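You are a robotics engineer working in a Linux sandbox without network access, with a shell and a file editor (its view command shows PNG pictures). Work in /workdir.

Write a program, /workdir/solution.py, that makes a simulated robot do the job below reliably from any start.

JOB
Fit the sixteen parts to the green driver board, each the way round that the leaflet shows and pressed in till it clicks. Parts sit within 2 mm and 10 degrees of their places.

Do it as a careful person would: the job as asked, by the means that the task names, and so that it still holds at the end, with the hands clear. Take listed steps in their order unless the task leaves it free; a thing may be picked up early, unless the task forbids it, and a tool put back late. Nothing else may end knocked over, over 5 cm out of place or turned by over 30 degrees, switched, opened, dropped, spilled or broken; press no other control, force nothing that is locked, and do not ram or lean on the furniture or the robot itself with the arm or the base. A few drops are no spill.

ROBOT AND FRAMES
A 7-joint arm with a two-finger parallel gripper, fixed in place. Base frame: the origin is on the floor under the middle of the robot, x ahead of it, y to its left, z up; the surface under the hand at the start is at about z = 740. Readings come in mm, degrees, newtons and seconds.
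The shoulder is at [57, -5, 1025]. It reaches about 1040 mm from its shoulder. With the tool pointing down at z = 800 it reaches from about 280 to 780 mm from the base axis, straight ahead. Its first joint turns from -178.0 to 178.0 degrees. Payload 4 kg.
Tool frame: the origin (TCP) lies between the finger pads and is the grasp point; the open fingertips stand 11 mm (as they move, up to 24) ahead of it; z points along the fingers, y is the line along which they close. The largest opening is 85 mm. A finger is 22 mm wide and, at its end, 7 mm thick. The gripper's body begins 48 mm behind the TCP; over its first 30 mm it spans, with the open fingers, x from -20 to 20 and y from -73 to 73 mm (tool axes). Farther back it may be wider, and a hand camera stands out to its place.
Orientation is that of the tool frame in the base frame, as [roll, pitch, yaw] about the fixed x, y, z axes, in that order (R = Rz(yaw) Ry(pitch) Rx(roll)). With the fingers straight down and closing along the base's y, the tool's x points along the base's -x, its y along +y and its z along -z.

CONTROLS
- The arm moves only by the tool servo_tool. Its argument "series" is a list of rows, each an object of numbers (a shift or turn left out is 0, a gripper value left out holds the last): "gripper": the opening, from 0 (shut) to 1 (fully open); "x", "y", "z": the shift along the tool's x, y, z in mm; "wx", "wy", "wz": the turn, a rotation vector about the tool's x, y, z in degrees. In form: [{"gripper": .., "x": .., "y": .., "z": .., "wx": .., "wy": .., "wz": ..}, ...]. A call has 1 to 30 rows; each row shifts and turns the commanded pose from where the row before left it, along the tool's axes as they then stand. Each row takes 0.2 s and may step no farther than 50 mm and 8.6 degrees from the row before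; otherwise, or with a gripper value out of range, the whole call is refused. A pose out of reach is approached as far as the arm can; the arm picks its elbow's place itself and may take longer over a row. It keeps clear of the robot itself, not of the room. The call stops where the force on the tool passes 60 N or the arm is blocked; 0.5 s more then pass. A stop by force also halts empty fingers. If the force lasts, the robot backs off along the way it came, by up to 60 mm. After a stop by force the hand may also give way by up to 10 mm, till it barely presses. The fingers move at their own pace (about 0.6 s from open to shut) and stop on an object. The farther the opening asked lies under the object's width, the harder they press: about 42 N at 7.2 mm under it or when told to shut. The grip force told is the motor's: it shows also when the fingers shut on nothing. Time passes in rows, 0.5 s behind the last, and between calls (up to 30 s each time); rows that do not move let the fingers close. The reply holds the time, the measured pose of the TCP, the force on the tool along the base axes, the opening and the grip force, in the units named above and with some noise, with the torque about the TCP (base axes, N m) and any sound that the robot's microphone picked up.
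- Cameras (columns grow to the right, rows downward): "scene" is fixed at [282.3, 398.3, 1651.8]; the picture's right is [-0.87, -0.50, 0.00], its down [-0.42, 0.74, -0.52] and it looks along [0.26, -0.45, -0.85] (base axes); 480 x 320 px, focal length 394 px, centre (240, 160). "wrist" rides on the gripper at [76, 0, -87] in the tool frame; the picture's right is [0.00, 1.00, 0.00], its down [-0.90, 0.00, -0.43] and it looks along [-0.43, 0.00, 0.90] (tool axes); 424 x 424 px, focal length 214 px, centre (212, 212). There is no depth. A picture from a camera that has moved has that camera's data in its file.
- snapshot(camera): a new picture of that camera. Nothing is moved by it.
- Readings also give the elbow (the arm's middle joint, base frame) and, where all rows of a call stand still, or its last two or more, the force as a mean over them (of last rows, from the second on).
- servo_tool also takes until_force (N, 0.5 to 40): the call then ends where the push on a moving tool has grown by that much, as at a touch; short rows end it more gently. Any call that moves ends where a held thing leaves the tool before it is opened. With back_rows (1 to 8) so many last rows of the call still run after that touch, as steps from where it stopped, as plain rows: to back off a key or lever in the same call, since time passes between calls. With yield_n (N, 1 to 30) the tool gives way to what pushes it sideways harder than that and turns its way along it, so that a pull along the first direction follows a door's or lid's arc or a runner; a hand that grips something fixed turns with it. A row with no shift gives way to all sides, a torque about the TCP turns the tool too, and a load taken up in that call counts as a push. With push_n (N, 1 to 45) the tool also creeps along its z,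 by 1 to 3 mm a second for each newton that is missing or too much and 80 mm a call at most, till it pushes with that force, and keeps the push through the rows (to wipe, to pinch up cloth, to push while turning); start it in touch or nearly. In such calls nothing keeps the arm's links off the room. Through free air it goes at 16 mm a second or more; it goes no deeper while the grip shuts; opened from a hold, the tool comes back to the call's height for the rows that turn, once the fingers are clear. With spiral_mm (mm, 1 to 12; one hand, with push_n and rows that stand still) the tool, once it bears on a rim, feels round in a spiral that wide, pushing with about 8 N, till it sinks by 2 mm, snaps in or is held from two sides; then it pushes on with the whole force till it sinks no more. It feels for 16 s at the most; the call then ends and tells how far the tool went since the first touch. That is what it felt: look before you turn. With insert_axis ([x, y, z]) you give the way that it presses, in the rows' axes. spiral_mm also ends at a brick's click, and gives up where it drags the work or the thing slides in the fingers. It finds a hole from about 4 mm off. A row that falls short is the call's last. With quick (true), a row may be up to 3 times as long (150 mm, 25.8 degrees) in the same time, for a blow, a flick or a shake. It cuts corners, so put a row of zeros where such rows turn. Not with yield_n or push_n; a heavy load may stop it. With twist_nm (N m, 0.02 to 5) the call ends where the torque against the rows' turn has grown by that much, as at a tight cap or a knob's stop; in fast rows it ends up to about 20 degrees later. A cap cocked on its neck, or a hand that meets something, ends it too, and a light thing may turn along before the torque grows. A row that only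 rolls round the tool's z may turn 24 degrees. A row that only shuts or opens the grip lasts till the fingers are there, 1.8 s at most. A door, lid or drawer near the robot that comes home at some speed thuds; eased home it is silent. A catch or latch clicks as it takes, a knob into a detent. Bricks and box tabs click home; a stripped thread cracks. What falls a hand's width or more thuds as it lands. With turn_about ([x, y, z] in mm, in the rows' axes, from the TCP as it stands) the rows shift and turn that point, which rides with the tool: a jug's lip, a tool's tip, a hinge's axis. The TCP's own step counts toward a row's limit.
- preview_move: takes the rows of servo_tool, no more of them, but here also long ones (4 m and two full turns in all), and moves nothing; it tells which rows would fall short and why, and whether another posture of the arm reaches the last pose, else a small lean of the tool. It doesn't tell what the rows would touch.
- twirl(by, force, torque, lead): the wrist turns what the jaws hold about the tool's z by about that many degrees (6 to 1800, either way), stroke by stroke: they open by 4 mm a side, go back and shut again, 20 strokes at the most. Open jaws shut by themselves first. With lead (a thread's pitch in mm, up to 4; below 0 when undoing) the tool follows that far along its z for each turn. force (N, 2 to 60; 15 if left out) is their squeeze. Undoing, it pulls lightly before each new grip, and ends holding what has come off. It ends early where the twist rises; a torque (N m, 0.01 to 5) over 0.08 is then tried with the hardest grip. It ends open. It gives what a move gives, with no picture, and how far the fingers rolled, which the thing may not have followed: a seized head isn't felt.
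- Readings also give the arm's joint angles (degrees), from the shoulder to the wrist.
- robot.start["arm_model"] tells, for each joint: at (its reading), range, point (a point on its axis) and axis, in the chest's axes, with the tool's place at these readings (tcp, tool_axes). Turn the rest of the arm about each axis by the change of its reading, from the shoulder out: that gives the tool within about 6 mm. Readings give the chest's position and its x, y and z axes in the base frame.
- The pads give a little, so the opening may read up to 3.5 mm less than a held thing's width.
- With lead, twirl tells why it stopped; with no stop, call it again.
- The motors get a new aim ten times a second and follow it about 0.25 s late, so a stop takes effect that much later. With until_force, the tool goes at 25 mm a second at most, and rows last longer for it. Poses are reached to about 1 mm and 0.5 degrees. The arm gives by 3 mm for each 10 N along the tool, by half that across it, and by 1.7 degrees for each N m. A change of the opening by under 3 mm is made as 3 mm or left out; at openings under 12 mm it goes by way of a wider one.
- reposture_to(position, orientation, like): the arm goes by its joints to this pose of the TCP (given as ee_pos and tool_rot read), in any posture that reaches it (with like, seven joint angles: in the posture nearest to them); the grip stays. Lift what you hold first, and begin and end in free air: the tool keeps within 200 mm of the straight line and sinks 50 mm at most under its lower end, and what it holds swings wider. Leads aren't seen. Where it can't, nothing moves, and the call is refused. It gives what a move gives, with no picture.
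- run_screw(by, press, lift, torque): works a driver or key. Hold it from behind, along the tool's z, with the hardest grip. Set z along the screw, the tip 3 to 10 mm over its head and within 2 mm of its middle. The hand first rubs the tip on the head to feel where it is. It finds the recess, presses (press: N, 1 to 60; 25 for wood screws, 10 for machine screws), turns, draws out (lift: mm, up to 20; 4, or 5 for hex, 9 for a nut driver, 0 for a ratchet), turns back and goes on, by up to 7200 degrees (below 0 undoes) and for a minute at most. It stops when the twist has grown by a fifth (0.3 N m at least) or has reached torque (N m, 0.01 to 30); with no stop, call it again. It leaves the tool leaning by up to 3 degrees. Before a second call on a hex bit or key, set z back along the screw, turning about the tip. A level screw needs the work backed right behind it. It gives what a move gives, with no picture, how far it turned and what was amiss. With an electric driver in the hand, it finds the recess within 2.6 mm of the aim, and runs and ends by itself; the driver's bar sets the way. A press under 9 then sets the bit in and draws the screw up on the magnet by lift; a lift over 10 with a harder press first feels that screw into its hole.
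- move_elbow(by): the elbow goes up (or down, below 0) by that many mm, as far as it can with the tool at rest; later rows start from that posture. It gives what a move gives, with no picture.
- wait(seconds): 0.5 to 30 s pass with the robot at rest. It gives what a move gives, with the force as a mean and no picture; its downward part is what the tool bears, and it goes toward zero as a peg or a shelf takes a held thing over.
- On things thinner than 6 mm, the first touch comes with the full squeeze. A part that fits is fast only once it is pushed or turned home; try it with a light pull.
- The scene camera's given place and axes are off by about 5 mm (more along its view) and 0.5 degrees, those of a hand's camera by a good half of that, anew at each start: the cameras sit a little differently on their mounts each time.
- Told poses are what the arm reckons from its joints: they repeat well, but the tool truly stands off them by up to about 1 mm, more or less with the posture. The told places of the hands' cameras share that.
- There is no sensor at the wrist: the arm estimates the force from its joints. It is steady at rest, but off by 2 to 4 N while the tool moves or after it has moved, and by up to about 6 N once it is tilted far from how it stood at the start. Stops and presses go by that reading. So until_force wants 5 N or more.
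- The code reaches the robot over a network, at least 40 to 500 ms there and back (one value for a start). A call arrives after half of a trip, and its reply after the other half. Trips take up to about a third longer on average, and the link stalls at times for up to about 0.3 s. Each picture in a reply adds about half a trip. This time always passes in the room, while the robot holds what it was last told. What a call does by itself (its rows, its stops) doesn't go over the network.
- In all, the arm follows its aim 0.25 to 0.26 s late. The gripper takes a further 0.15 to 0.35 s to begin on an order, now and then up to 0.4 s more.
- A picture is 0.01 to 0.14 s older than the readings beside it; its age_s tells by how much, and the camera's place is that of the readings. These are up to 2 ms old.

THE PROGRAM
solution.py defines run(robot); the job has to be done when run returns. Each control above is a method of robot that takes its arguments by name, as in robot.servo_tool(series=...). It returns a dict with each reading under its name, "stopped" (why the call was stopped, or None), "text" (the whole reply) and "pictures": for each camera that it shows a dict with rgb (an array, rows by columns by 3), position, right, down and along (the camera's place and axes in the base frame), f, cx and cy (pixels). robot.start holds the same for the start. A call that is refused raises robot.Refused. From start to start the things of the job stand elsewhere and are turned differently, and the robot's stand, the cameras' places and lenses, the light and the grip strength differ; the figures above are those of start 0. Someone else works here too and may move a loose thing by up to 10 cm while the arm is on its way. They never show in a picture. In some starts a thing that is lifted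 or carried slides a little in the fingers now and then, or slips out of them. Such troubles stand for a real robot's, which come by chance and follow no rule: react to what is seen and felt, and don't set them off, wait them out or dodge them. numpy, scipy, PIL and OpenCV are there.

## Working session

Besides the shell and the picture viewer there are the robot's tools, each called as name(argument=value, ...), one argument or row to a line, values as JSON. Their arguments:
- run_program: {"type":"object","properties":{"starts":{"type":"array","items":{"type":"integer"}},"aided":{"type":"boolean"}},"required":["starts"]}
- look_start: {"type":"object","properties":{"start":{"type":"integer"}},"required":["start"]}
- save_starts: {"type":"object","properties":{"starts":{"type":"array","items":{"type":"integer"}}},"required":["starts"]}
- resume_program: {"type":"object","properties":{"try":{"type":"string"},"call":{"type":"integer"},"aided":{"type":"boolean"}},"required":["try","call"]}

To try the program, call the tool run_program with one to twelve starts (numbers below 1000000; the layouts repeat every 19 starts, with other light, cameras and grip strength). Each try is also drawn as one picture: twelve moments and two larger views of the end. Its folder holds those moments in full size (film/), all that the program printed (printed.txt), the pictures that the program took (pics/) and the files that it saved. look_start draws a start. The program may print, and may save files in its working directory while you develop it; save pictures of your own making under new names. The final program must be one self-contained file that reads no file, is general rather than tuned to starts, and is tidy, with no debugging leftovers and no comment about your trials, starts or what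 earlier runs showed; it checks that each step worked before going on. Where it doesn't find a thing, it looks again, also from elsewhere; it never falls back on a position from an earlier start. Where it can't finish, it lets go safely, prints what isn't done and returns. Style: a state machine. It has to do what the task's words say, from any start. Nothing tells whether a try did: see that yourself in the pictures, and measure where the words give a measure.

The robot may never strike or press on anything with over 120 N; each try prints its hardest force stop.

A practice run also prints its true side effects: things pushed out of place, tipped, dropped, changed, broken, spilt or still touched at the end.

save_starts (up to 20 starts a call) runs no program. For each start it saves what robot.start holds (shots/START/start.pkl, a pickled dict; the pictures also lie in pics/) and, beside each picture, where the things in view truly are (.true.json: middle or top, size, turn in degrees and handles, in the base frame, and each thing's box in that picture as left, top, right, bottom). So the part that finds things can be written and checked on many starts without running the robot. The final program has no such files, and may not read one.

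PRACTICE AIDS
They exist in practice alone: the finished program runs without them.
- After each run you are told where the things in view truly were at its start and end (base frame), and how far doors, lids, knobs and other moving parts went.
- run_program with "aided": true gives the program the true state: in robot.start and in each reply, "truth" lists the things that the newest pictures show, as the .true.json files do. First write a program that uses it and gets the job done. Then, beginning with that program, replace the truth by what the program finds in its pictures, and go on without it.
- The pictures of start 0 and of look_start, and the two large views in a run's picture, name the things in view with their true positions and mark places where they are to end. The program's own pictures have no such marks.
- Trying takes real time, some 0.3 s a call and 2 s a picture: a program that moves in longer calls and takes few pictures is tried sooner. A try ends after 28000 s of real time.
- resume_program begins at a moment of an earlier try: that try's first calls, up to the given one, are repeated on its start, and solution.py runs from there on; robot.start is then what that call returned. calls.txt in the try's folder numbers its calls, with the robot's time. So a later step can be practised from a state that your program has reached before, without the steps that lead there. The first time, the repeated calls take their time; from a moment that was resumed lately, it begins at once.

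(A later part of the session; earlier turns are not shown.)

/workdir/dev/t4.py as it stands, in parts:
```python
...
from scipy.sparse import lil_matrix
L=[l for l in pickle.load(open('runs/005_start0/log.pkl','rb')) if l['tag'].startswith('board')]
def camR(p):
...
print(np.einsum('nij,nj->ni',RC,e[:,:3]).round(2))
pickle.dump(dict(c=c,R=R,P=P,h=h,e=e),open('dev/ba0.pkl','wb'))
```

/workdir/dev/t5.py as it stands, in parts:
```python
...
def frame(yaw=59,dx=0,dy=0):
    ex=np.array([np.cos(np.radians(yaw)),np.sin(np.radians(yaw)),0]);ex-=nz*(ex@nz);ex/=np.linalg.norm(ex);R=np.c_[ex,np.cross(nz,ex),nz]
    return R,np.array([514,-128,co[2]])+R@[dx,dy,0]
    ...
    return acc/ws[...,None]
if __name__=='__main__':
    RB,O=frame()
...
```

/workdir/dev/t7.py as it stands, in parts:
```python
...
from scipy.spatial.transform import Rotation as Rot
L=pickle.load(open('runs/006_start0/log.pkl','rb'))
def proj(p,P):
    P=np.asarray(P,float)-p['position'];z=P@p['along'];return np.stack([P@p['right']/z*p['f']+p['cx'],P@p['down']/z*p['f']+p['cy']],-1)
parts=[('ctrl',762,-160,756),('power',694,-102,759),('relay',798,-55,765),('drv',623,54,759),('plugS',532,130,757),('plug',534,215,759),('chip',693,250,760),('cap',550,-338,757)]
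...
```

View /workdir/pics/a.png

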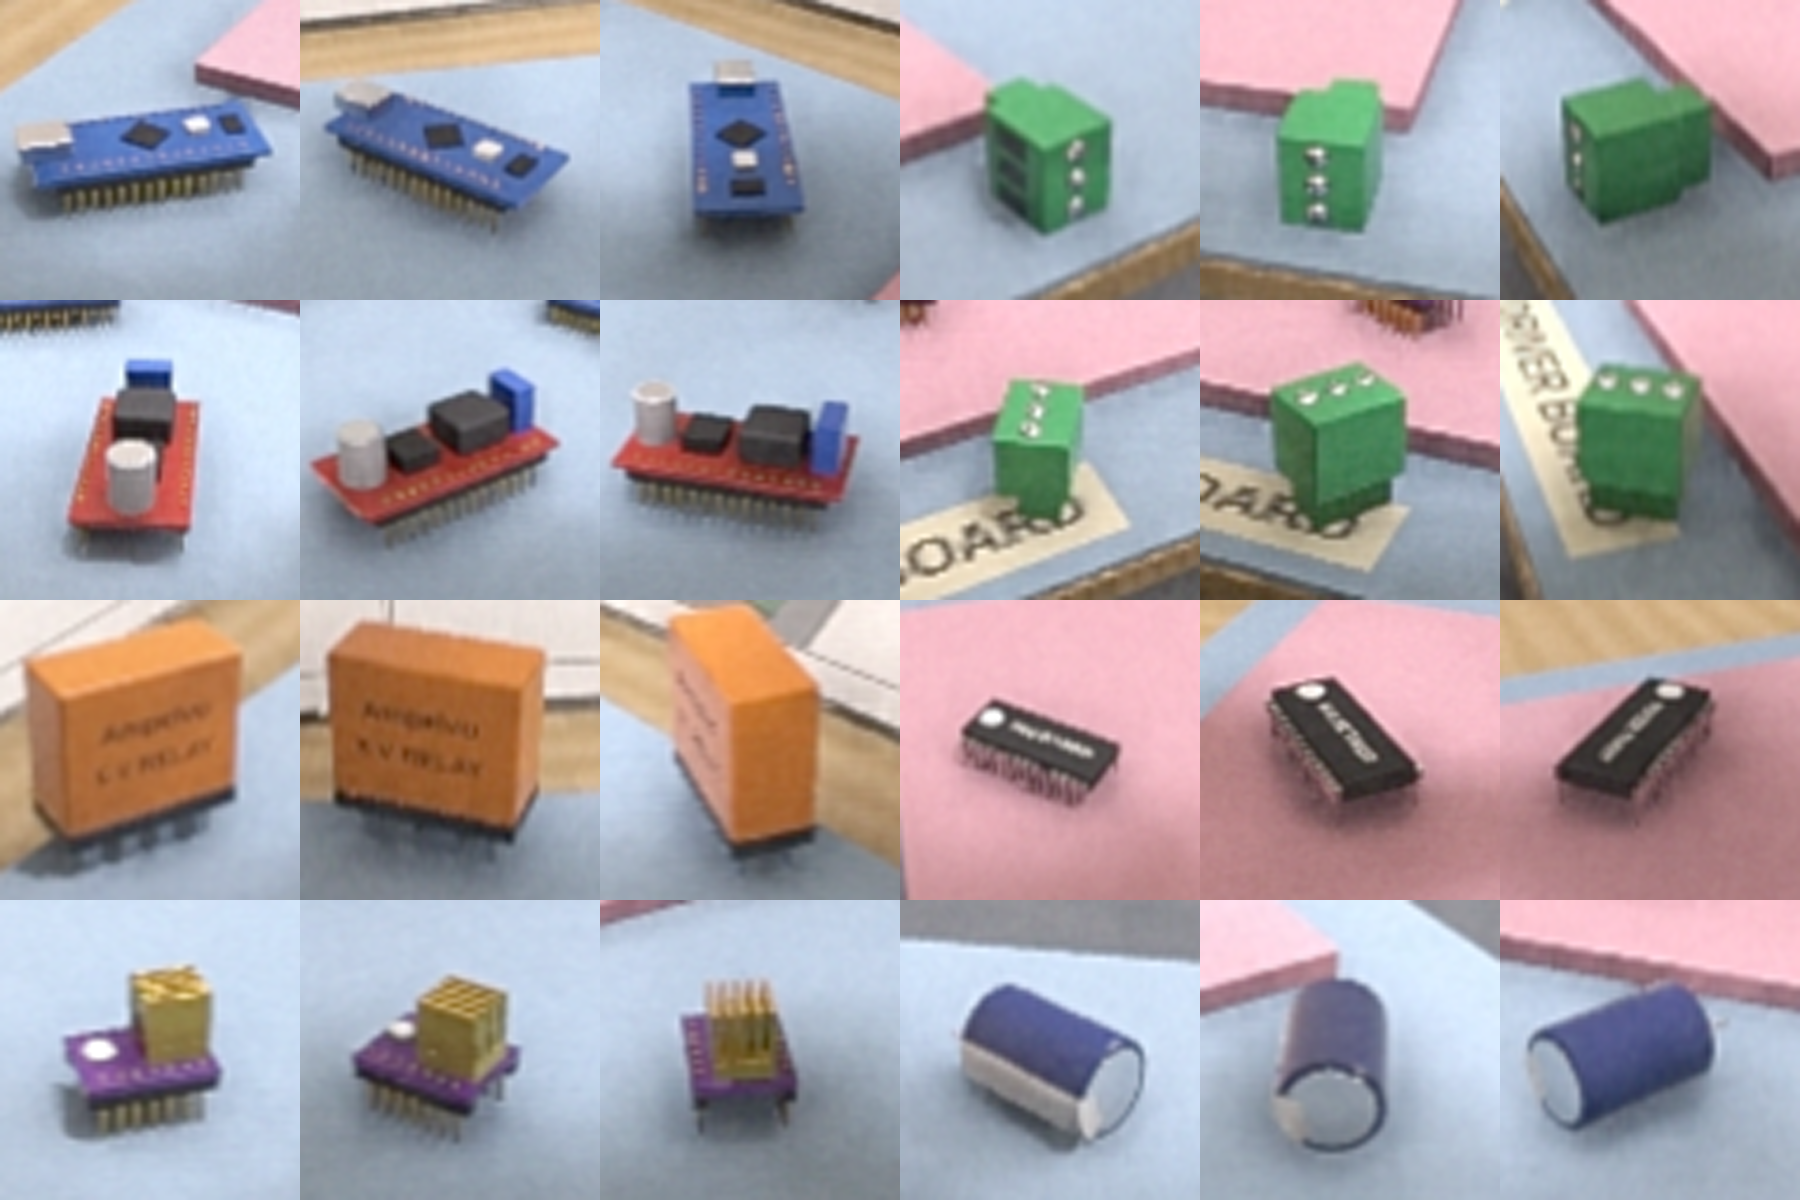

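```bash
mkdir -p /workdir/src && cd /workdir && cat > src/a_head.py <<'E'
import itertools
import math

import cv2
import numpy as np
from scipy import ndimage
from scipy.spatial.transform import Rotation

cv2.setNumThreads(1)


# --------------------------------------------------------------------------- geometry

X, Y, Z = np.eye(3)


def turn(vector):
    """Rotation matrix of a rotation vector in degrees."""
    return cv2.Rodrigues(np.radians(np.asarray(vector, float)))[0]


def turn_of(matrix):
    """Rotation vector, in degrees, of a rotation matrix."""
    return Rotation.from_matrix(matrix).as_rotvec(degrees=True)


def unit(vector):
    return vector / np.linalg.norm(vector)


def angle_between(a, b):
    return math.degrees(math.acos(np.clip(unit(a) @ unit(b), -1, 1)))


def skew(v):
    return np.array([[0, -v[2], v[1]], [v[2], 0, -v[0]], [-v[1], v[0], 0]])


class Pose:
    """A rigid frame: axes as the columns of R, origin t in mm."""

    def __init__(self, R=None, t=(0, 0, 0)):
        self.R = np.eye(3) if R is None else np.asarray(R, float)
        self.t = np.asarray(t, float)

    def __matmul__(self, other):
        if isinstance(other, Pose):
            return Pose(self.R @ other.R, self.R @ other.t + self.t)
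        return np.asarray(other, float) @ self.R.T + self.t

    def inv(self):
        return Pose(self.R.T, -self.R.T @ self.t)

    def shifted(self, shift):
        return Pose(self.R, self.t + shift)

    def nudged(self, twist):
        """Shifted by twist[:3] and turned about its own origin by twist[3:] (radians, outer axes)."""
        return Pose(turn(np.degrees(twist[3:])) @ self.R, self.t + twist[:3])

    def angle_to(self, other):
        return math.degrees(math.acos(np.clip((np.sum(self.R * other.R) - 1) / 2, -1, 1)))


CORNERS = np.array(list(itertools.product((0, 1), repeat=3)), bool)


def corners(lo, hi):
    return np.where(CORNERS, np.asarray(hi, float)[..., None, :], np.asarray(lo, float)[..., None, :])


E
cat > src/b_shape.py <<'E'
# --------------------------------------------------------------------------- shapes

COLOURS = {
    "black": (42, 40, 42), "metal": (185, 178, 175), "white": (215, 208, 205), "gold": (160, 125, 55),
    "blue": (35, 75, 160), "navy": (50, 55, 115), "red": (180, 45, 42), "purple": (100, 45, 120),
    "green": (58, 150, 75), "orange": (215, 115, 40), "yellow": (225, 180, 45), "pcb": (45, 110, 68),
}
MATERIALS = list(COLOURS)
FACES = 12
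NORMALS = np.array([-X, X, -Y, Y, -Z, Z])
SECTORS = np.radians((np.arange(FACES - 2) + 0.5) * 360 / (FACES - 2) - 180)
ROUND_NORMALS = np.vstack([-Z, Z, np.c_[np.cos(SECTORS), np.sin(SECTORS), 0 * SECTORS]])


class Solid:
    """A box, an upright cylinder ("round"), a box turned by 45 degrees ("diamond") or a row of pins."""

    def __init__(self, material, x, y, z, form="box", pins=None):
        spans = [(-s, s) if np.isscalar(s) else s for s in (x, y, z)]
        self.lo, self.hi = np.sort(np.array(spans, float)).T
        self.material, self.form, self.pins = material, form, pins

    def shifted(self, shift):
        return Solid(self.material, *zip(self.lo + shift, self.hi + shift), self.form, self.pins)

    def hit(self, origin, rays, inverse):
        """Ray lengths to this solid (inf for a miss) and the faces that the rays meet."""
        middle, half = (self.lo + self.hi) / 2, (self.hi - self.lo) / 2
        o = (origin - middle).astype("f4")
        half = half.astype("f4")
        if self.form == "diamond":
            eighth = turn(45 * Z).astype("f4")
            o, half = eighth @ o, half * np.float32([0.7071, 0.7071, 1])
            inverse = 1 / (np.tensordot(eighth, rays, 1) + 1e-9)
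        base = inverse * -o[:, None, None]
        spread = np.abs(inverse) * half[:, None, None]
        near, far = base - spread, base + spread
        if self.form == "round":
            a = rays[0] ** 2 + rays[1] ** 2 + 1e-9
            b = (o[0] * rays[0] + o[1] * rays[1]) / a
            root = b * b - (o[0] ** 2 + o[1] ** 2 - half[0] ** 2) / a
            chord = np.sqrt(np.maximum(root, 0))
            length = np.maximum(-b - chord, near[2])
            inside = (root > 0) & (length < np.minimum(chord - b, far[2]))
            bearing = np.arctan2(o[1] + length * rays[1], o[0] + length * rays[0])
            sector = np.minimum((bearing / np.pi + 1) / 2 * (FACES - 2), FACES - 3).astype("i2")
            face = np.where(length == near[2], rays[2] < 0, 2 + sector)
        else:
            length = np.maximum(np.maximum(near[0], near[1]), near[2])
            leave = np.minimum(np.minimum(far[0], far[1]), far[2])
            inside = length < leave
            face = np.where(length == near[2], 4 + int(o[2] > 0), np.where(length == near[1], 2 + int(o[1] > 0), int(o[0] > 0)))
            if self.pins:
                count, width = self.pins
                axis = int(half[1] > half[0])
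                pitch = (2 * half[axis] - width) / (count - 1)
                a, b = ((o[axis] + half[axis] + t * rays[axis]) / pitch for t in (length, leave))
                inside &= np.floor(np.maximum(a, b)) > np.minimum(a, b) - width / pitch
        return np.where(inside & (length > 0), length, np.inf), face


class Shape:
    """A rigid set of solids that can be drawn as a camera sees it."""

    def __init__(self, solids):
        self.solids = solids
        self.corners = corners([s.lo for s in solids], [s.hi for s in solids])
        self.lo, self.hi = self.corners.min((0, 1)), self.corners.max((0, 1))
        self.middle = (self.lo + self.hi) / 2
        self.radius = np.linalg.norm(self.hi - self.lo) / 2
        self.material = np.repeat([MATERIALS.index(s.material) for s in solids], FACES)
        self.normals = np.vstack([ROUND_NORMALS if s.form == "round" else np.tile(NORMALS, (2, 1)) for s in solids])

    def window(self, view, pose, margin):
        """The pixel window (left, top, right, bottom) round the shape, or None if it is out of sight."""
        uv, depth = view.project(pose @ self.corners.reshape(-1, 3))
        if depth.min() < 20:
            return None
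        lo = np.maximum(np.floor(uv.min(0) - margin), 0).astype(int)
        hi = np.minimum(np.ceil(uv.max(0) + margin), view.size).astype(int)
        return (*lo, *hi) if (hi - lo).min() > 2 * margin else None

    def draw(self, view, pose, window, fine=1):
        """Face numbers (-1 for none) and depths in a window, with fine x fine rays to a pixel."""
        left, top, right, bottom = window
        row, column = np.ogrid[:(bottom - top) * fine, :(right - left) * fine]
        u = left + (column + (row % fine + 0.5) / fine) / fine
        v = top + (row + 1 - (column % fine + 0.5) / fine) / fine
        camera = pose.inv() @ view.camera
        x, y = ((u - view.centre[0]) / view.f).astype("f4"), ((v - view.centre[1]) / view.f).astype("f4")
        axes = camera.R.astype("f4")[:, :, None, None]
        rays = axes[:, 0] * x + axes[:, 1] * y + axes[:, 2]
        inverse = 1 / (rays + np.float32(1e-9))
        label, depth = np.full(x.shape, -1, "i4"), np.full(x.shape, np.inf, "f4")
        uv, _ = view.project(pose @ self.corners)
        first = np.maximum((uv.min(1) - (left, top)) * fine - 1, 0).astype(int)
        last = np.minimum((uv.max(1) - (left, top)) * fine + 2, x.shape[::-1]).astype(int)
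        for number, (solid, a, b) in enumerate(zip(self.solids, first, last)):
            if b[0] > a[0] and b[1] > a[1]:
                part = np.s_[..., a[1]:b[1], a[0]:b[0]]
                length, face = solid.hit(camera.t, rays[part], inverse[part])
                nearer = length < depth[part]
                np.copyto(depth[part], length, where=nearer)
                np.copyto(label[part], face + number * FACES, where=nearer)
        return label, depth


E
cat > dev/models.py <<'E'
from lib import *
import json,os
P0=dict(
ctrl=dict(L=22,W=9,z1=8.5,z2=10.1,hl=19,hz=6,py=7.62,pl=18.1,u0=-24,u1=-15,uw=4,uz=14,dx=1,dh=5,dz=11.1,b0=9,b1=13,bw=2,bz=12,r0=15.5,r1=19,rw=3,rz=11.6,n=15),
chip=dict(L=18,W=7,z1=6,z2=10,py=7.62,pl=16.8,dx=-13,dr=2.5,tx0=-7,tx1=14,tw=1.3,n=14,pz=8),
power=dict(L=21.5,W=10.5,z1=8.5,z2=10.1,hl=19,hz=6,py=8.9,pl=18.1,cx=-16,cr=4,cz=20,a0=-10,a1=-2,aw=4.5,az=14,i0=1,i1=13,iw=6,iz=17,t0=15,t1=19.5,tw=4.7,tz=20,n=15),
cap=dict(r=8,z1=5.5,z2=30,tr=7,sw=3.2,s0=7,s1=8.15,p0=4,px=3.75),
drv=dict(W=7.8,L=10.3,z1=8.5,z2=10.1,hl=10.2,hz=6,px=6.35,pl=9.2,hw=4.5,h0=-1,h1=8,h2=21,ty=-6,tr=2,tz=11.5,n=8),
plug=dict(W=7.8,y0=-8.5,y1=4.5,z1=6,z2=19.5,tw=6.8,tt=3.5,sy=-1.5,sr=1.7,sp=5,sz=20,h0=9,h1=15,hw=1.8),
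relay=dict(L=14.5,W=6.4,z1=5.5,z2=7.5,z3=32,py=3.75,pl=10,pw=1.5,n=4),
fuse=dict(L=9.3,W=2,z1=6.5,z2=17.5,z3=19,hl=9.6,hw=2.6,b0=2,b1=7.2),
)
S=Solid
def build(k,p):
    class Q:pass
    q=Q();q.__dict__.update(p);pm=(1,-1)
    if k in('ctrl','power'):
        s=[S('blue' if k=='ctrl' else 'red',q.L,q.W,(q.z1,q.z2))]
        for i in pm:
            s+=[S('black',q.hl,(i*q.py-1.27,i*q.py+1.27),(q.hz,q.z1)),S('gold',q.pl,(i*q.py-.32,i*q.py+.32),(0,q.z2+.4),pins=(q.n,.64))]
        if k=='ctrl': s+=[S('metal',(q.u0,q.u1),q.uw,(q.z2,q.uz)),S('black',(q.dx-q.dh,q.dx+q.dh),q.dh,(q.z2,q.dz),'diamond'),S('white',(q.b0,q.b1),q.bw,(q.z2,q.bz)),S('black',(q.r0,q.r1),q.rw,(q.z2,q.rz))]
        else: s+=[S('metal',(q.cx-q.cr,q.cx+q.cr),q.cr,(q.z2,q.cz),'round'),S('black',(q.a0,q.a1),q.aw,(q.z2,q.az)),S('black',(q.i0,q.i1),q.iw,(q.z2,q.iz)),S('blue',(q.t0,q.t1),q.tw,(q.z2,q.tz))]
    if k=='chip':
        s=[S('black',q.L,q.W,(q.z1,q.z2)),S('white',(q.dx-q.dr,q.dx+q.dr),q.dr,(q.z2-1,q.z2+.1),'round'),S('white',(q.tx0,q.tx1),q.tw,(q.z2-1,q.z2+.02),pins=(11,.9))]
        for i in pm: s+=[S('metal',q.pl,(i*q.py-.2,i*q.py+.2),(0,q.z1),pins=(q.n,.5)),S('metal',q.pl+.4,(i*q.W,i*(q.py+.2)),(q.z1-.5,q.pz),pins=(q.n,1.3))]
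    if k=='cap':
        s=[S('navy',q.r,q.r,(q.z1,q.z2),'round'),S('metal',q.tr,q.tr,(q.z2-1,q.z2+.1),'round'),S('white',(q.s0,q.s1),q.sw,(q.z1,q.z2)),S('white',(q.p0,q.s0),q.sw*.8,(q.z2-1,q.z2+.2)),S('metal',q.px+.45,.45,(0,q.z1),pins=(2,.9))]
    if k=='drv':
        s=[S('purple',q.W,q.L,(q.z1,q.z2)),S('gold',q.hw,(q.h0,q.h1),(q.z2,q.h2)),S('white',q.tr,(q.ty-q.tr,q.ty+q.tr),(q.z2,q.tz),'round')]
        for i in pm: s+=[S('black',(i*q.px-1.27,i*q.px+1.27),q.hl,(q.hz,q.z1)),S('gold',(i*q.px-.32,i*q.px+.32),q.pl,(0,q.z2+.4),pins=(q.n,.64))]
    if k=='plug':
        s=[S('green',q.W,(q.y0,q.y1),(q.z1,q.z2)),S('green',q.tw,q.tt,(0,q.z1)),S('black',q.sp+q.hw,(q.y0-.05,q.y0+.1),(q.h0,q.h1),pins=(3,2*q.hw))]
        for i in (-1,0,1): s+=[S('metal',(i*q.sp-q.sr,i*q.sp+q.sr),(q.sy-q.sr,q.sy+q.sr),(q.z2-1,q.sz),'round')]
    if k=='relay':
        s=[S('orange',q.L,q.W,(q.z2,q.z3)),S('black',q.L,q.W,(q.z1,q.z2))]
        for i in pm: s+=[S('metal',q.pl,(i*q.py-.3,i*q.py+.3),(0,q.z1),pins=(q.n,q.pw))]
    if k in('fuse','fuseY'):
        m='red' if k=='fuse' else 'yellow'
        s=[S(m,q.L,q.W,(q.z1,q.z2)),S(m,q.hl,q.hw,(q.z2,q.z3)),S('metal',q.b1,.35,(0,q.z1),pins=(2,q.b1-q.b0))]
    return Shape(s)
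def params():
    P={k:dict(v) for k,v in P0.items()}
    if os.path.exists('dev/params.json'):
        for k,v in json.load(open('dev/params.json')).items(): P[k].update({a:b for a,b in v.items() if a in P[k] and a!='n'})
    P['fuseY']=P['fuse']
    return P
E
cat > src/d_fit.py <<'E'
# --------------------------------------------------------------------------- pictures and pose fitting

CAMERA_IN_TOOL = Pose(np.array([[0, 1, 0], [-0.9026, 0, -0.4305], [-0.4305, 0, 0.9026]]).T, (76, 0, -87))
PALETTE = np.array(list(COLOURS.values()), "f4")


def pad_tip(gap):
    """How far the fingertips stand ahead of the TCP at this opening."""
    return 24.0 - 57.2 + math.sqrt(57.2 ** 2 - (gap / 2 - 5.5) ** 2)


def gripper_shape(gap):
    """The fingers and the palm in the tool frame, as far as the wrist camera can see them."""
    tip, g = pad_tip(gap), gap / 2
    solids = [Solid("black", 20, 40, (-70, -46))]
    for s in (1, -1):
        solids += [Solid("black", 11, (s * g, s * (g + 7.2)), (tip - 37.5, tip)),
                   Solid("black", 8, (s * (g + 7), s * (g + 15)), (tip - 45, tip - 6)),
                   Solid("black", 20, (s * (g - 1), s * (g + 30)), (tip - 52, tip - 34)),
                   Solid("black", 20, (s * g / 2, s * 75), (-70, tip - 46))]
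    return Shape(solids)


class View:
    """A picture with its camera; mount is the camera's true pose in its told frame."""

    def __init__(self, picture, gap=None, mount=Pose()):
        u, _, vt = np.linalg.svd(np.c_[picture["right"], picture["down"], picture["along"]])
        self.told = Pose(u @ vt, picture["position"])
        self.camera = self.told @ mount
        self.tool = self.told @ CAMERA_IN_TOOL.inv()
        self.f, self.centre = picture["f"], np.array([picture["cx"], picture["cy"]])
        self.rgb = np.asarray(picture["rgb"])
        self.size = self.rgb.shape[1::-1]
        self.gap = gap
        self.fingers = np.full(self.rgb.shape[:2], np.inf, "f4")
        if gap is not None:
            self.fingers = gripper_shape(gap).draw(self, self.tool, (0, 0, *self.size))[1]

    def project(self, points):
        q = (points - self.camera.t) @ self.camera.R
        return q[..., :2] / np.maximum(q[..., 2:], 1e-3) * self.f + self.centre, q[..., 2]

    def rays(self, uv):
        """Directions, of depth 1, through these pixel positions."""
        xy = (np.asarray(uv, float) - self.centre) / self.f
        return xy @ self.camera.R[:, :2].T + self.camera.R[:, 2]

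    def on_level(self, uv, z):
        rays = self.rays(uv)
        return self.camera.t + rays * (z - self.camera.t[2]) / rays[..., 2:]


def blur(image, sigma):
    return cv2.GaussianBlur(image, (0, 0), sigma, borderType=cv2.BORDER_REPLICATE).reshape(image.shape)


def grow(mask, pixels):
    disc = cv2.getStructuringElement(cv2.MORPH_ELLIPSE, (2 * pixels + 1,) * 2)
    return cv2.dilate(mask.astype("u1"), disc) > 0


class Patch:
    """A shape drawn over its part of a picture, with the colours of faces and backdrop fitted to the picture."""

    LENS_BLUR = 0.45

    def __init__(self, view, shape, pose, window, others=(), soft=0.7, fine=2, stiffness=1.0):
        left, top, right, bottom = self.window = window
        self.view, self.shape, self.pose, self.fine = view, shape, pose, fine
        self.sigma = math.hypot(soft, self.LENS_BLUR)
        crop = np.s_[top:bottom, left:right]
        raw = view.rgb[crop].astype("f4")
        self.seen = blur(raw, soft)
        reach = int(round(1 + 1.5 * soft))

        label, depth = shape.draw(view, pose, window, fine)
        self.faces = np.unique(label[label >= 0])
        self.shares = self.spread(label)
        self.cover = self.shares.sum(2)
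        depth = depth.reshape(bottom - top, fine, right - left, fine).min((1, 3))
        body = np.isfinite(depth)
        self.depth = np.where(body, depth, cv2.erode(depth, np.ones((2 * reach + 3,) * 2, "u1")))

        other = view.fingers[crop]
        for other_shape, other_pose in others:
            other = np.minimum(other, other_shape.draw(view, other_pose, window)[1])
        hidden = grow(other < np.where(body, depth - 0.5, self.depth + 12), reach - 1)
        self.used = grow(body, reach) & ~hidden & np.isfinite(self.depth)
        self.shown = float(self.cover[~hidden].sum())
        if self.shown < 12:
            return

        outside = (~grow(body, reach - 1) & ~hidden).astype("f4")[..., None]
        sums = np.dstack([raw * outside, outside])
        sums = blur(sums, 1.3 * soft + 0.3) + 0.01 * blur(sums, 3 * soft + 1) + 1e-5 * sums.mean((0, 1))
        self.backdrop = sums[..., :3] / (sums[..., 3:] + 1e-12)

        shares = self.shares[self.used]
        target = (self.seen - (1 - self.cover[..., None]) * self.backdrop)[self.used]
        nominal = PALETTE[shape.material[self.faces]]
        nominal = nominal * (0.85 + 0.15 * (shape.normals[self.faces] @ pose.R[2]))[:, None].astype("f4")
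        guess = shares @ nominal
        nominal *= np.clip((guess * target).sum() / ((guess * guess).sum() + 1e-6), 0.55, 1.5)
        self.colours = np.linalg.solve(shares.T @ shares + stiffness * np.eye(len(nominal), dtype="f4"),
                                       shares.T @ target + stiffness * nominal)
        self.error = target - shares @ self.colours
        self.weight = 1 / (1 + (self.error ** 2).sum(1) / 30 ** 2)

    def spread(self, label):
        """The share that each visible face has in each pixel, blurred like the picture."""
        rows, columns = np.nonzero(label >= 0)
        height, width, count = label.shape[0] // self.fine, label.shape[1] // self.fine, max(len(self.faces), 1)
        face = np.minimum(np.searchsorted(self.faces, label[rows, columns]), count - 1)
        index = (rows // self.fine * width + columns // self.fine) * count + face
        shares = np.bincount(index, minlength=height * width * count).astype("f4") / self.fine ** 2
        return blur(shares.reshape(height, width, count), self.sigma)

    def slopes(self):
        """How the drawn pixels change with a twist of the pose: an array of pixels x colours x 6."""
        painted = self.shares @ self.colours
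        rows, columns = np.nonzero(self.used)
        gradient = []
        for dx, dy in ((1, 0), (0, 1)):
            of_paint, of_cover = (cv2.Sobel(a, cv2.CV_32F, dx, dy, ksize=1, scale=0.5)[rows, columns] for a in (painted, self.cover))
            gradient.append(of_paint - of_cover[:, None] * self.backdrop[rows, columns])
        view, depth = self.view, self.depth[rows, columns][:, None]
        uv = np.c_[columns + self.window[0], rows + self.window[1]] + 0.5
        xy = (uv - view.centre) / view.f
        arm = view.camera.t + view.rays(uv) * depth - self.pose.t
        slopes = 0
        for axis in (0, 1):
            shift = (view.camera.R[:, axis] - xy[:, axis:axis + 1] * view.camera.R[:, 2]) * view.f / depth
            slopes = slopes - gradient[axis][:, :, None] * np.hstack([shift, np.cross(arm, shift)])[:, None, :]
        return slopes

    def equations(self):
        """Normal equations of the twist, scaled so that their inverse is roughly a covariance."""
        slopes = self.slopes()
        weighted = (slopes * (self.weight / 30 ** 2)[:, None, None]).reshape(-1, 6)
        return weighted.T @ slopes.reshape(-1, 6), weighted.T @ self.error.ravel()


def patch_of(view, shape, pose, others=(), soft=0.7, **options):
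    window = shape.window(view, pose, int(4 + 3 * soft))
    if window is None:
        return None
    patch = Patch(view, shape, pose, window, others, soft, **options)
    return patch if patch.shown >= 12 else None


E
cat > dev/lib.py <<'E'
import glob,os,pickle,json,sys,time
os.environ.setdefault('OPENBLAS_NUM_THREADS','1')
for _f in sorted(glob.glob('/workdir/src/*.py')): exec(compile(open(_f).read(),_f,'exec'))
def overlay(view,shape,pose,half=36,scale=4,col=(255,255,0),rot=False):
    uv,_=view.project(pose@shape.middle);l,t=(uv-half).astype(int)
    pad=cv2.copyMakeBorder(view.rgb,200,200,200,200,0);l=int(np.clip(l,-190,540));t=int(np.clip(t,-190,540))
    im=cv2.resize((255*(pad[t+200:t+200+2*half,l+200:l+200+2*half]/255.)**.8).astype('u1'),None,fx=scale,fy=scale,interpolation=cv2.INTER_CUBIC)
    class V:pass
    v=View.__new__(View);v.camera=view.camera;v.f=view.f*scale;v.centre=(view.centre-(l,t))*scale
    lab,_=shape.draw(v,pose,(0,0,im.shape[1],im.shape[0]))
    rnd=np.array([s.form=='round' for s in shape.solids]+[False])[lab//FACES]&(lab%FACES>1);lab=np.where(rnd,lab//FACES*FACES+2,lab)
    pins=np.array([bool(s.pins) for s in shape.solids]+[False])[lab//FACES];lab=np.where(pins,lab//FACES*FACES,lab)
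    e=(lab!=np.roll(lab,1,0))|(lab!=np.roll(lab,1,1));im[e]=(im[e]*.5+np.array(col)*.5).astype('u1')
    return im[::-1,::-1] if rot else im
def sheet(ims,n,name,size=None):
    if size: ims=[cv2.resize(i,(size,size),interpolation=cv2.INTER_AREA) if i.shape[:2]!=(size,size) else i for i in ims]
    ims=list(ims)+[ims[0]*0]*(-len(ims)%n)
    cv2.imwrite(f'/workdir/pics/{name}.png',np.vstack([np.hstack(ims[i:i+n]) for i in range(0,len(ims),n)])[...,::-1])
def text(im,s,y=12):
    im=np.ascontiguousarray(im);cv2.putText(im,s,(2,y),0,.42,(0,0,0),3);cv2.putText(im,s,(2,y),0,.42,(255,255,255),1);return im
np.set_printoptions(precision=2,suppress=True,linewidth=170)
E
cat > dev/fit0.py <<'E'
from models import *
h=pickle.load(open('dev/ba0.pkl','rb'))['h'];mount=Pose(turn(h[3:]),h[:3])
L=pickle.load(open('runs/005_start0/log.pkl','rb'))+pickle.load(open('runs/006_start0/log.pkl','rb'))
print((View(L[0]['pic']).tool.t-L[0]['ee']),turn_of(View(L[7]['pic']).tool.R.T@Rotation.from_euler('xyz',L[7]['rot'],degrees=True).as_matrix()))
P=params()
items=[('ctrl','ctrl',762,-160,756,-137,0),('power','power',694,-102,759,-63,0),('relay','relay',798,-55,765,-114,0),('drv','drv',623,54,759,152,0),('plugS','plug',532,130,757,172,90),('plug','plug',534,215,759,146,0),('chip','chip',693,250,760,-136,0),('cap','cap',550,-338,757,56,90),('fuse','fuse',672,-397,747,96,87)]
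def refine(views,shape,pose,sched=((2.5,30,3),(1.4,8,3),(.7,1,5))):
    for soft,st,n in sched:
        for it in range(n):
            H=np.diag([.05]*3+[20]*3);g=np.zeros(6);c=0;m=0
            for v in views:
                p=patch_of(v,shape,pose,soft=soft,stiffness=st)
                if p: a,b=p.equations();H=H+a;g+=b;c+=np.log(1/p.weight).sum();m+=len(p.weight)
            pose=pose.nudged(np.linalg.solve(H,g))
    return pose,c/m
if __name__=='__main__':
  ims=[];out={}
  for tag,k,x,y,z,yaw,tilt in items:
    views=[View(l['pic'],l['gap'],mount) for l in L if l['tag']==tag];sh=build(k,P[k]);best=None;t0=time.time()
    Rs=[turn(Z*(yaw+a)) for a in (0,180)] if tilt==0 else [turn(Z*(yaw+a))@turn(X*90)@turn(Z*b) for a in (0,90,180,270) for b in (0,90,180,270)]
    if k=='cap':Rs=[turn(Z*a)@turn(X*90)@turn(Z*b) for a in (-98,82) for b in (0,180)]
    if k=='fuse':Rs=[turn(Z*a)@turn(X*b) for a in range(0,360,45) for b in (87,)]
    res=[]
    for R in Rs:
        pose,c=refine(views[::2],sh,Pose(R,np.array([x,y,z+1])-R@sh.middle),((2.5,30,3),(1.4,30,4)));res.append((c,pose))
    res.sort(key=lambda a:a[0]);pose,c=refine(views,sh,res[0][1],((1.4,8,3),(.7,1,5)))
    print(tag,np.array([r[0] for r in res[:4]]),round(c,3),pose@sh.middle,Rotation.from_matrix(pose.R).as_euler('ZYX',degrees=True),round(time.time()-t0,1));out[tag]=pose
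    ims+=[overlay(v,sh,pose,half=int(sh.radius*1.5+8),rot=True) for v in (views[0],views[3],views[-1],views[-3])]
  sheet(ims,8,'a',230);pickle.dump({k:(p.R,p.t) for k,p in out.items()},open('dev/poses0.pkl','wb'))
E
PYTHONPATH=dev python3 dev/fit0.py
```

```text
Traceback (most recent call last):
  File "/workdir/dev/fit0.py", line 1, in <module>
    from models import *
  File "/workdir/dev/models.py", line 1, in <module>
    from lib import *
  File "/workdir/dev/lib.py", line 3, in <module>
    for _f in sorted(glob.glob('/workdir/src/*.py')): exec(compile(open(_f).read(),_f,'exec'))
                                                      ~~~~^^^^^^^^^^^^^^^^^^^^^^^^^^^^^^^^^^^^
  File "/workdir/src/a_head.py", line 4, in <module>
    import cv2
ModuleNotFoundError: No module named 'cv2'
```

```bash
cd /workdir; echo $PYTHONPATH; python3 dev/fit0.py
```

```text
[-0.23  0.35 -0.24] [ 0.14 -0.33 -0.04]
ctrl [0.3  0.51] 0.267 [ 762.48 -158.87  756.02] [-137.52   -0.52   -0.19] 0.5
power [0.42 0.73] 0.349 [ 694.18 -100.91  758.8 ] [-63.04   0.38   0.94] 0.6
relay [0.21 0.21] 0.227 [799.27 -54.34 764.7 ] [-114.14    0.19    2.39] 0.4
drv [0.35 0.77] 0.434 [622.88  54.61 759.56] [153.9    1.26  -5.72] 0.3
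plugS [0.13 0.21 0.28 0.29] 0.132 [531.88 131.01 757.15] [  61.97   89.41 -121.94] 1.3
plug [0.23 0.25] 0.226 [534.25 215.8  759.41] [146.74  -0.74   1.26] 0.3
chip [0.26 0.37] 0.228 [693.24 251.12 760.49] [-135.72    0.     -0.16] 0.4
cap [0.42 0.43 0.56 0.58] 0.247 [ 549.82 -337.49  756.55] [-124.36   10.46   88.39] 0.5
fuse [0.27 0.37 0.48 0.5 ] 0.174 [ 672.35 -396.17  747.11] [ 95.09 -32.88  88.92] 0.6
```

View /workdir/pics/a.png

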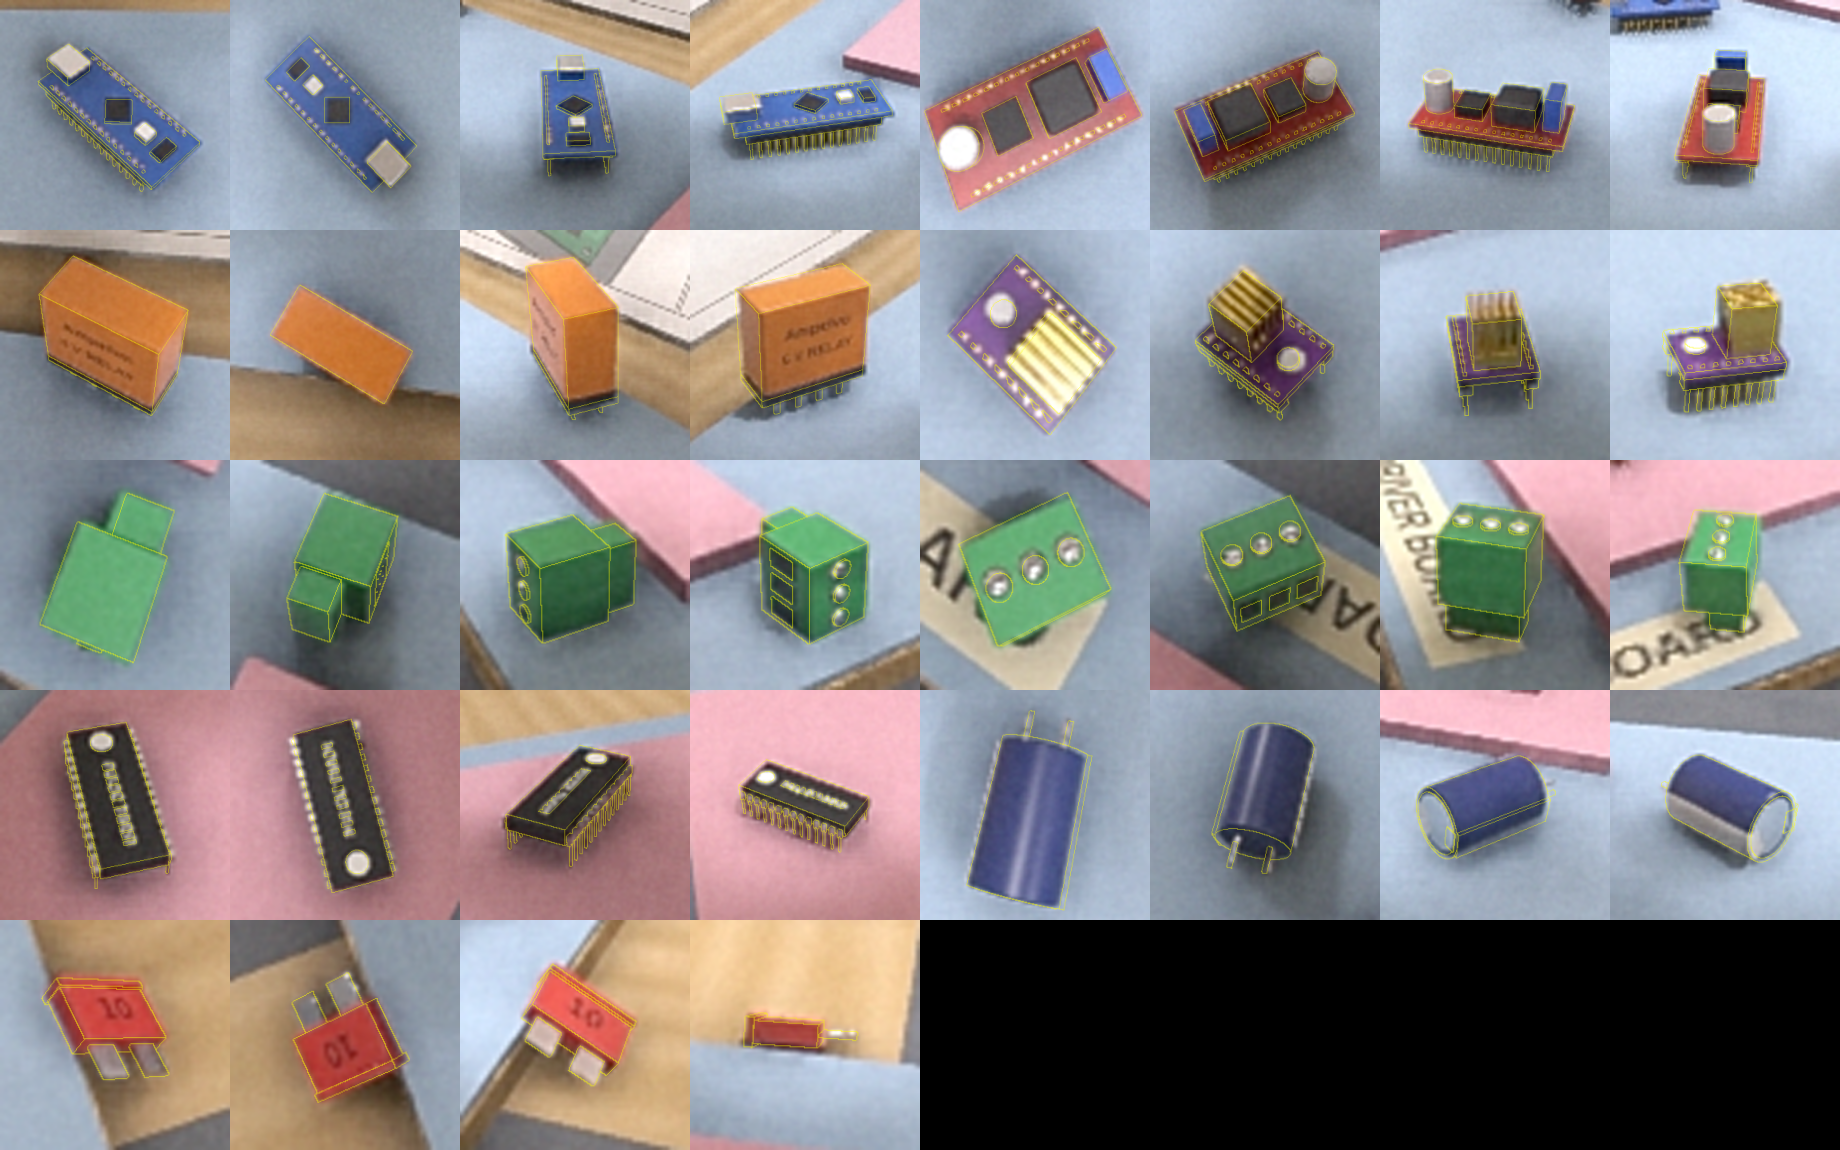

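```bash
cd /workdir; cat > dev/dims.py <<'E'
from models import *
def refine(views,shape,pose,sched=((2.5,30,3),(1.4,8,3),(.7,1,5)),flat=None,others=()):
    for soft,st,n in sched:
        for it in range(n):
            H=np.diag([.05]*3+[20.]*3);g=np.zeros(6);c=0;m=1e-9
            if flat is not None:
                e=np.cross(pose.R[:,2],flat);H[3,3]+=1e6;H[4,4]+=1e6;g[3:]+=1e6*e
            for v in views:
                p=patch_of(v,shape,pose,others,soft=soft,stiffness=st)
                if p: a,b=p.equations();H=H+a;g+=b;c+=np.log(1/p.weight).sum();m+=len(p.weight)
            pose=pose.nudged(np.linalg.solve(H,g))
    return pose,c/m
def fit_dims(builder,p,inst,fixed=(),its=4,sig=1.):
    """inst: list of [views,pose,flat]"""
    names=[k for k in p if k!='n' and k not in fixed];p=dict(p);p0=dict(p);n=len(names)
    for it in range(its):
        sh=builder(p);d=.25
        var=[[builder({**p,k:p[k]+s*d}) for s in (1,-1)] for k in names]
        HH=np.eye(n)/sig**2;gg=np.array([p0[k]-p[k] for k in names])/sig**2;back=[];c=0;m=0
        for views,pose,flat in inst:
            H=np.zeros((n+6,n+6));g=np.zeros(n+6);H[:6,:6]=np.diag([.05]*3+[20.]*3)
            if flat is not None: H[3,3]+=1e6;H[4,4]+=1e6;g[3:6]+=1e6*np.cross(pose.R[:,2],flat)
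            for v in views:
                q=patch_of(v,sh,pose,soft=.55,fine=3)
                if not q: continue
                J=[]
                for a,b in var:
                    la,lb=(s.draw(v,pose,q.window,3)[0] for s in (a,b))
                    la,lb=(np.where(np.isin(l,q.faces)|(l<0),l,o) for l,o in ((la,lb),(lb,la)))
                    ds=(q.spread(la)-q.spread(lb))[q.used]/(2*d)
                    J.append(ds@q.colours-ds.sum(1)[:,None]*q.backdrop[q.used])
                J=np.concatenate([q.slopes(),np.stack(J,-1)],-1);W=(J*(q.weight/900)[:,None,None]).reshape(-1,n+6)
                H+=W.T@J.reshape(-1,n+6);g+=W.T@q.error.ravel();c+=np.log(1/q.weight).sum();m+=len(q.weight)
            Hi=np.linalg.inv(H[:6,:6]);HH+=H[6:,6:]-H[6:,:6]@Hi@H[:6,6:];gg+=g[6:]-H[6:,:6]@Hi@g[:6];back.append((Hi,g[:6],H[:6,6:]))
        dx=np.clip(np.linalg.solve(HH,gg)*1.2,-.6,.6)
        for k,x in zip(names,dx):p[k]=round(float(p[k]+x),2)
        for I,(Hi,g,B) in zip(inst,back): I[1]=I[1].nudged(Hi@(g-B@dx))
    return p,c/m
E
cat > dev/fit1.py <<'E'
from dims import *
h=pickle.load(open('dev/ba0.pkl','rb'))['h'];mount=Pose(turn(h[3:]),h[:3])
L=pickle.load(open('runs/005_start0/log.pkl','rb'))+pickle.load(open('runs/006_start0/log.pkl','rb'))
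PO={k:Pose(*v) for k,v in pickle.load(open('dev/poses0.pkl','rb')).items()};P=params();out={};ims=[]
PO['cap']=Pose(PO['cap'].R@turn(Z*180),PO['cap'].t)
for k in P0:
    inst=[]
    for tag in PO:
        if tag.startswith(k):
            views=[View(l['pic'],l['gap'],mount) for l in L if l['tag']==tag];flat=Z if PO[tag].R[2,2]>.9 else None
            inst.append([views,refine(views,build(k,P[k]),PO[tag],((1.4,8,3),(.7,1,5)),flat)[0],flat])
    best=None
    for n in ([P[k]['n']+d for d in (-2,-1,0)] if k in('ctrl','chip','power','drv') else [None]):
        p=dict(P[k]);I=[list(i) for i in inst]
        if n: p['pl']+=(n-p['n'])*1.27;p['n']=n
        p,c=fit_dims(lambda p:build(k,p),p,I,its=6);print(k,n,round(c,4))
        if best is None or c<best[0]:best=(c,p,I)
    c,p,I=best;print(p,[i[1].t for i in I]);out[k]=p;sh=build(k,p)
    for views,pose,_ in I: ims+=[overlay(v,sh,pose,half=int(sh.radius*1.5+8),rot=True) for v in (views[0],views[3],views[-1],views[-3])]
json.dump(out,open('dev/params.json','w'));sheet(ims,8,'a',230)
E
time python3 dev/fit1.py
```

```text
ctrl 13 0.2543
ctrl 14 0.2516
ctrl 15 0.2549
{'L': 21.78, 'W': 9.08, 'z1': 8.63, 'z2': 10.14, 'hl': 18.65, 'hz': 5.66, 'py': 7.5, 'pl': 16.58, 'u0': -24.0, 'u1': -14.43, 'uw': 4.03, 'uz': 14.01, 'dx': 0.03, 'dh': 4.68, 'dz': 11.27, 'b0': 8.06, 'b1': 12.25, 'bw': 1.85, 'bz': 12.26, 'r0': 15.3, 'r1': 18.72, 'rw': 2.68, 'rz': 11.52, 'n': 14} [array([ 761.41, -159.85,  749.01])]
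chip 12 0.2375
chip 13 0.2399
chip 14 0.2317
{'L': 17.78, 'W': 6.82, 'z1': 5.89, 'z2': 10.53, 'py': 7.79, 'pl': 16.71, 'dx': -13.53, 'dr': 2.64, 'tx0': -7.04, 'tx1': 14.0, 'tw': 1.2, 'n': 14, 'pz': 8.43} [array([693.1 , 250.98, 755.08])]
power 13 0.3658
power 14 0.361
power 15 0.362
{'L': 21.26, 'W': 10.23, 'z1': 8.74, 'z2': 10.43, 'hl': 18.76, 'hz': 6.02, 'py': 8.78, 'pl': 17.05, 'cx': -16.02, 'cr': 3.95, 'cz': 20.31, 'a0': -10.3, 'a1': -1.68, 'aw': 4.43, 'az': 14.21, 'i0': 1.15, 'i1': 13.06, 'iw': 5.77, 'iz': 16.93, 't0': 15.01, 't1': 19.59, 'tw': 4.66, 'tz': 20.17, 'n': 14} [array([ 694.07, -100.96,  748.71])]
cap None 0.197
{'r': 7.67, 'z1': 5.82, 'z2': 29.61, 'tr': 6.31, 'sw': 1.69, 's0': 7.46, 's1': 8.17, 'p0': 3.9, 'px': 3.84} [array([ 562.51, -345.53,  757.  ])]
drv 6 0.4014
drv 7 0.4011
drv 8 0.3988
{'W': 7.7, 'L': 9.94, 'z1': 8.28, 'z2': 10.23, 'hl': 9.7, 'hz': 5.92, 'px': 6.27, 'pl': 8.47, 'hw': 4.64, 'h0': -0.32, 'h1': 9.23, 'h2': 20.55, 'ty': -6.84, 'tr': 2.07, 'tz': 12.31, 'n': 8} [array([622.73,  54.56, 749.15])]
plug None 0.1627
{'W': 7.81, 'y0': -7.47, 'y1': 5.21, 'z1': 6.09, 'z2': 19.67, 'tw': 6.75, 'tt': 3.77, 'sy': -1.6, 'sr': 1.4, 'sp': 5.03, 'sz': 19.91, 'h0': 8.72, 'h1': 15.31, 'hw': 1.64} [array([541.98, 130.04, 757.19]), array([533.59, 214.6 , 749.33])]
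relay None 0.1756
{'L': 14.17, 'W': 6.37, 'z1': 6.68, 'z2': 8.88, 'z3': 31.63, 'py': 3.94, 'pl': 11.07, 'pw': 2.3, 'n': 4} [array([798.73, -54.27, 748.94])]
fuse None 0.1851
{'L': 9.31, 'W': 1.83, 'z1': 6.13, 'z2': 17.75, 'z3': 19.15, 'hl': 9.41, 'hw': 2.39, 'b0': 2.06, 'b1': 7.25} [array([ 663.02, -396.95,  747.1 ])]
real	0m49.529s
user	0m49.234s
sys	0m0.244s
```

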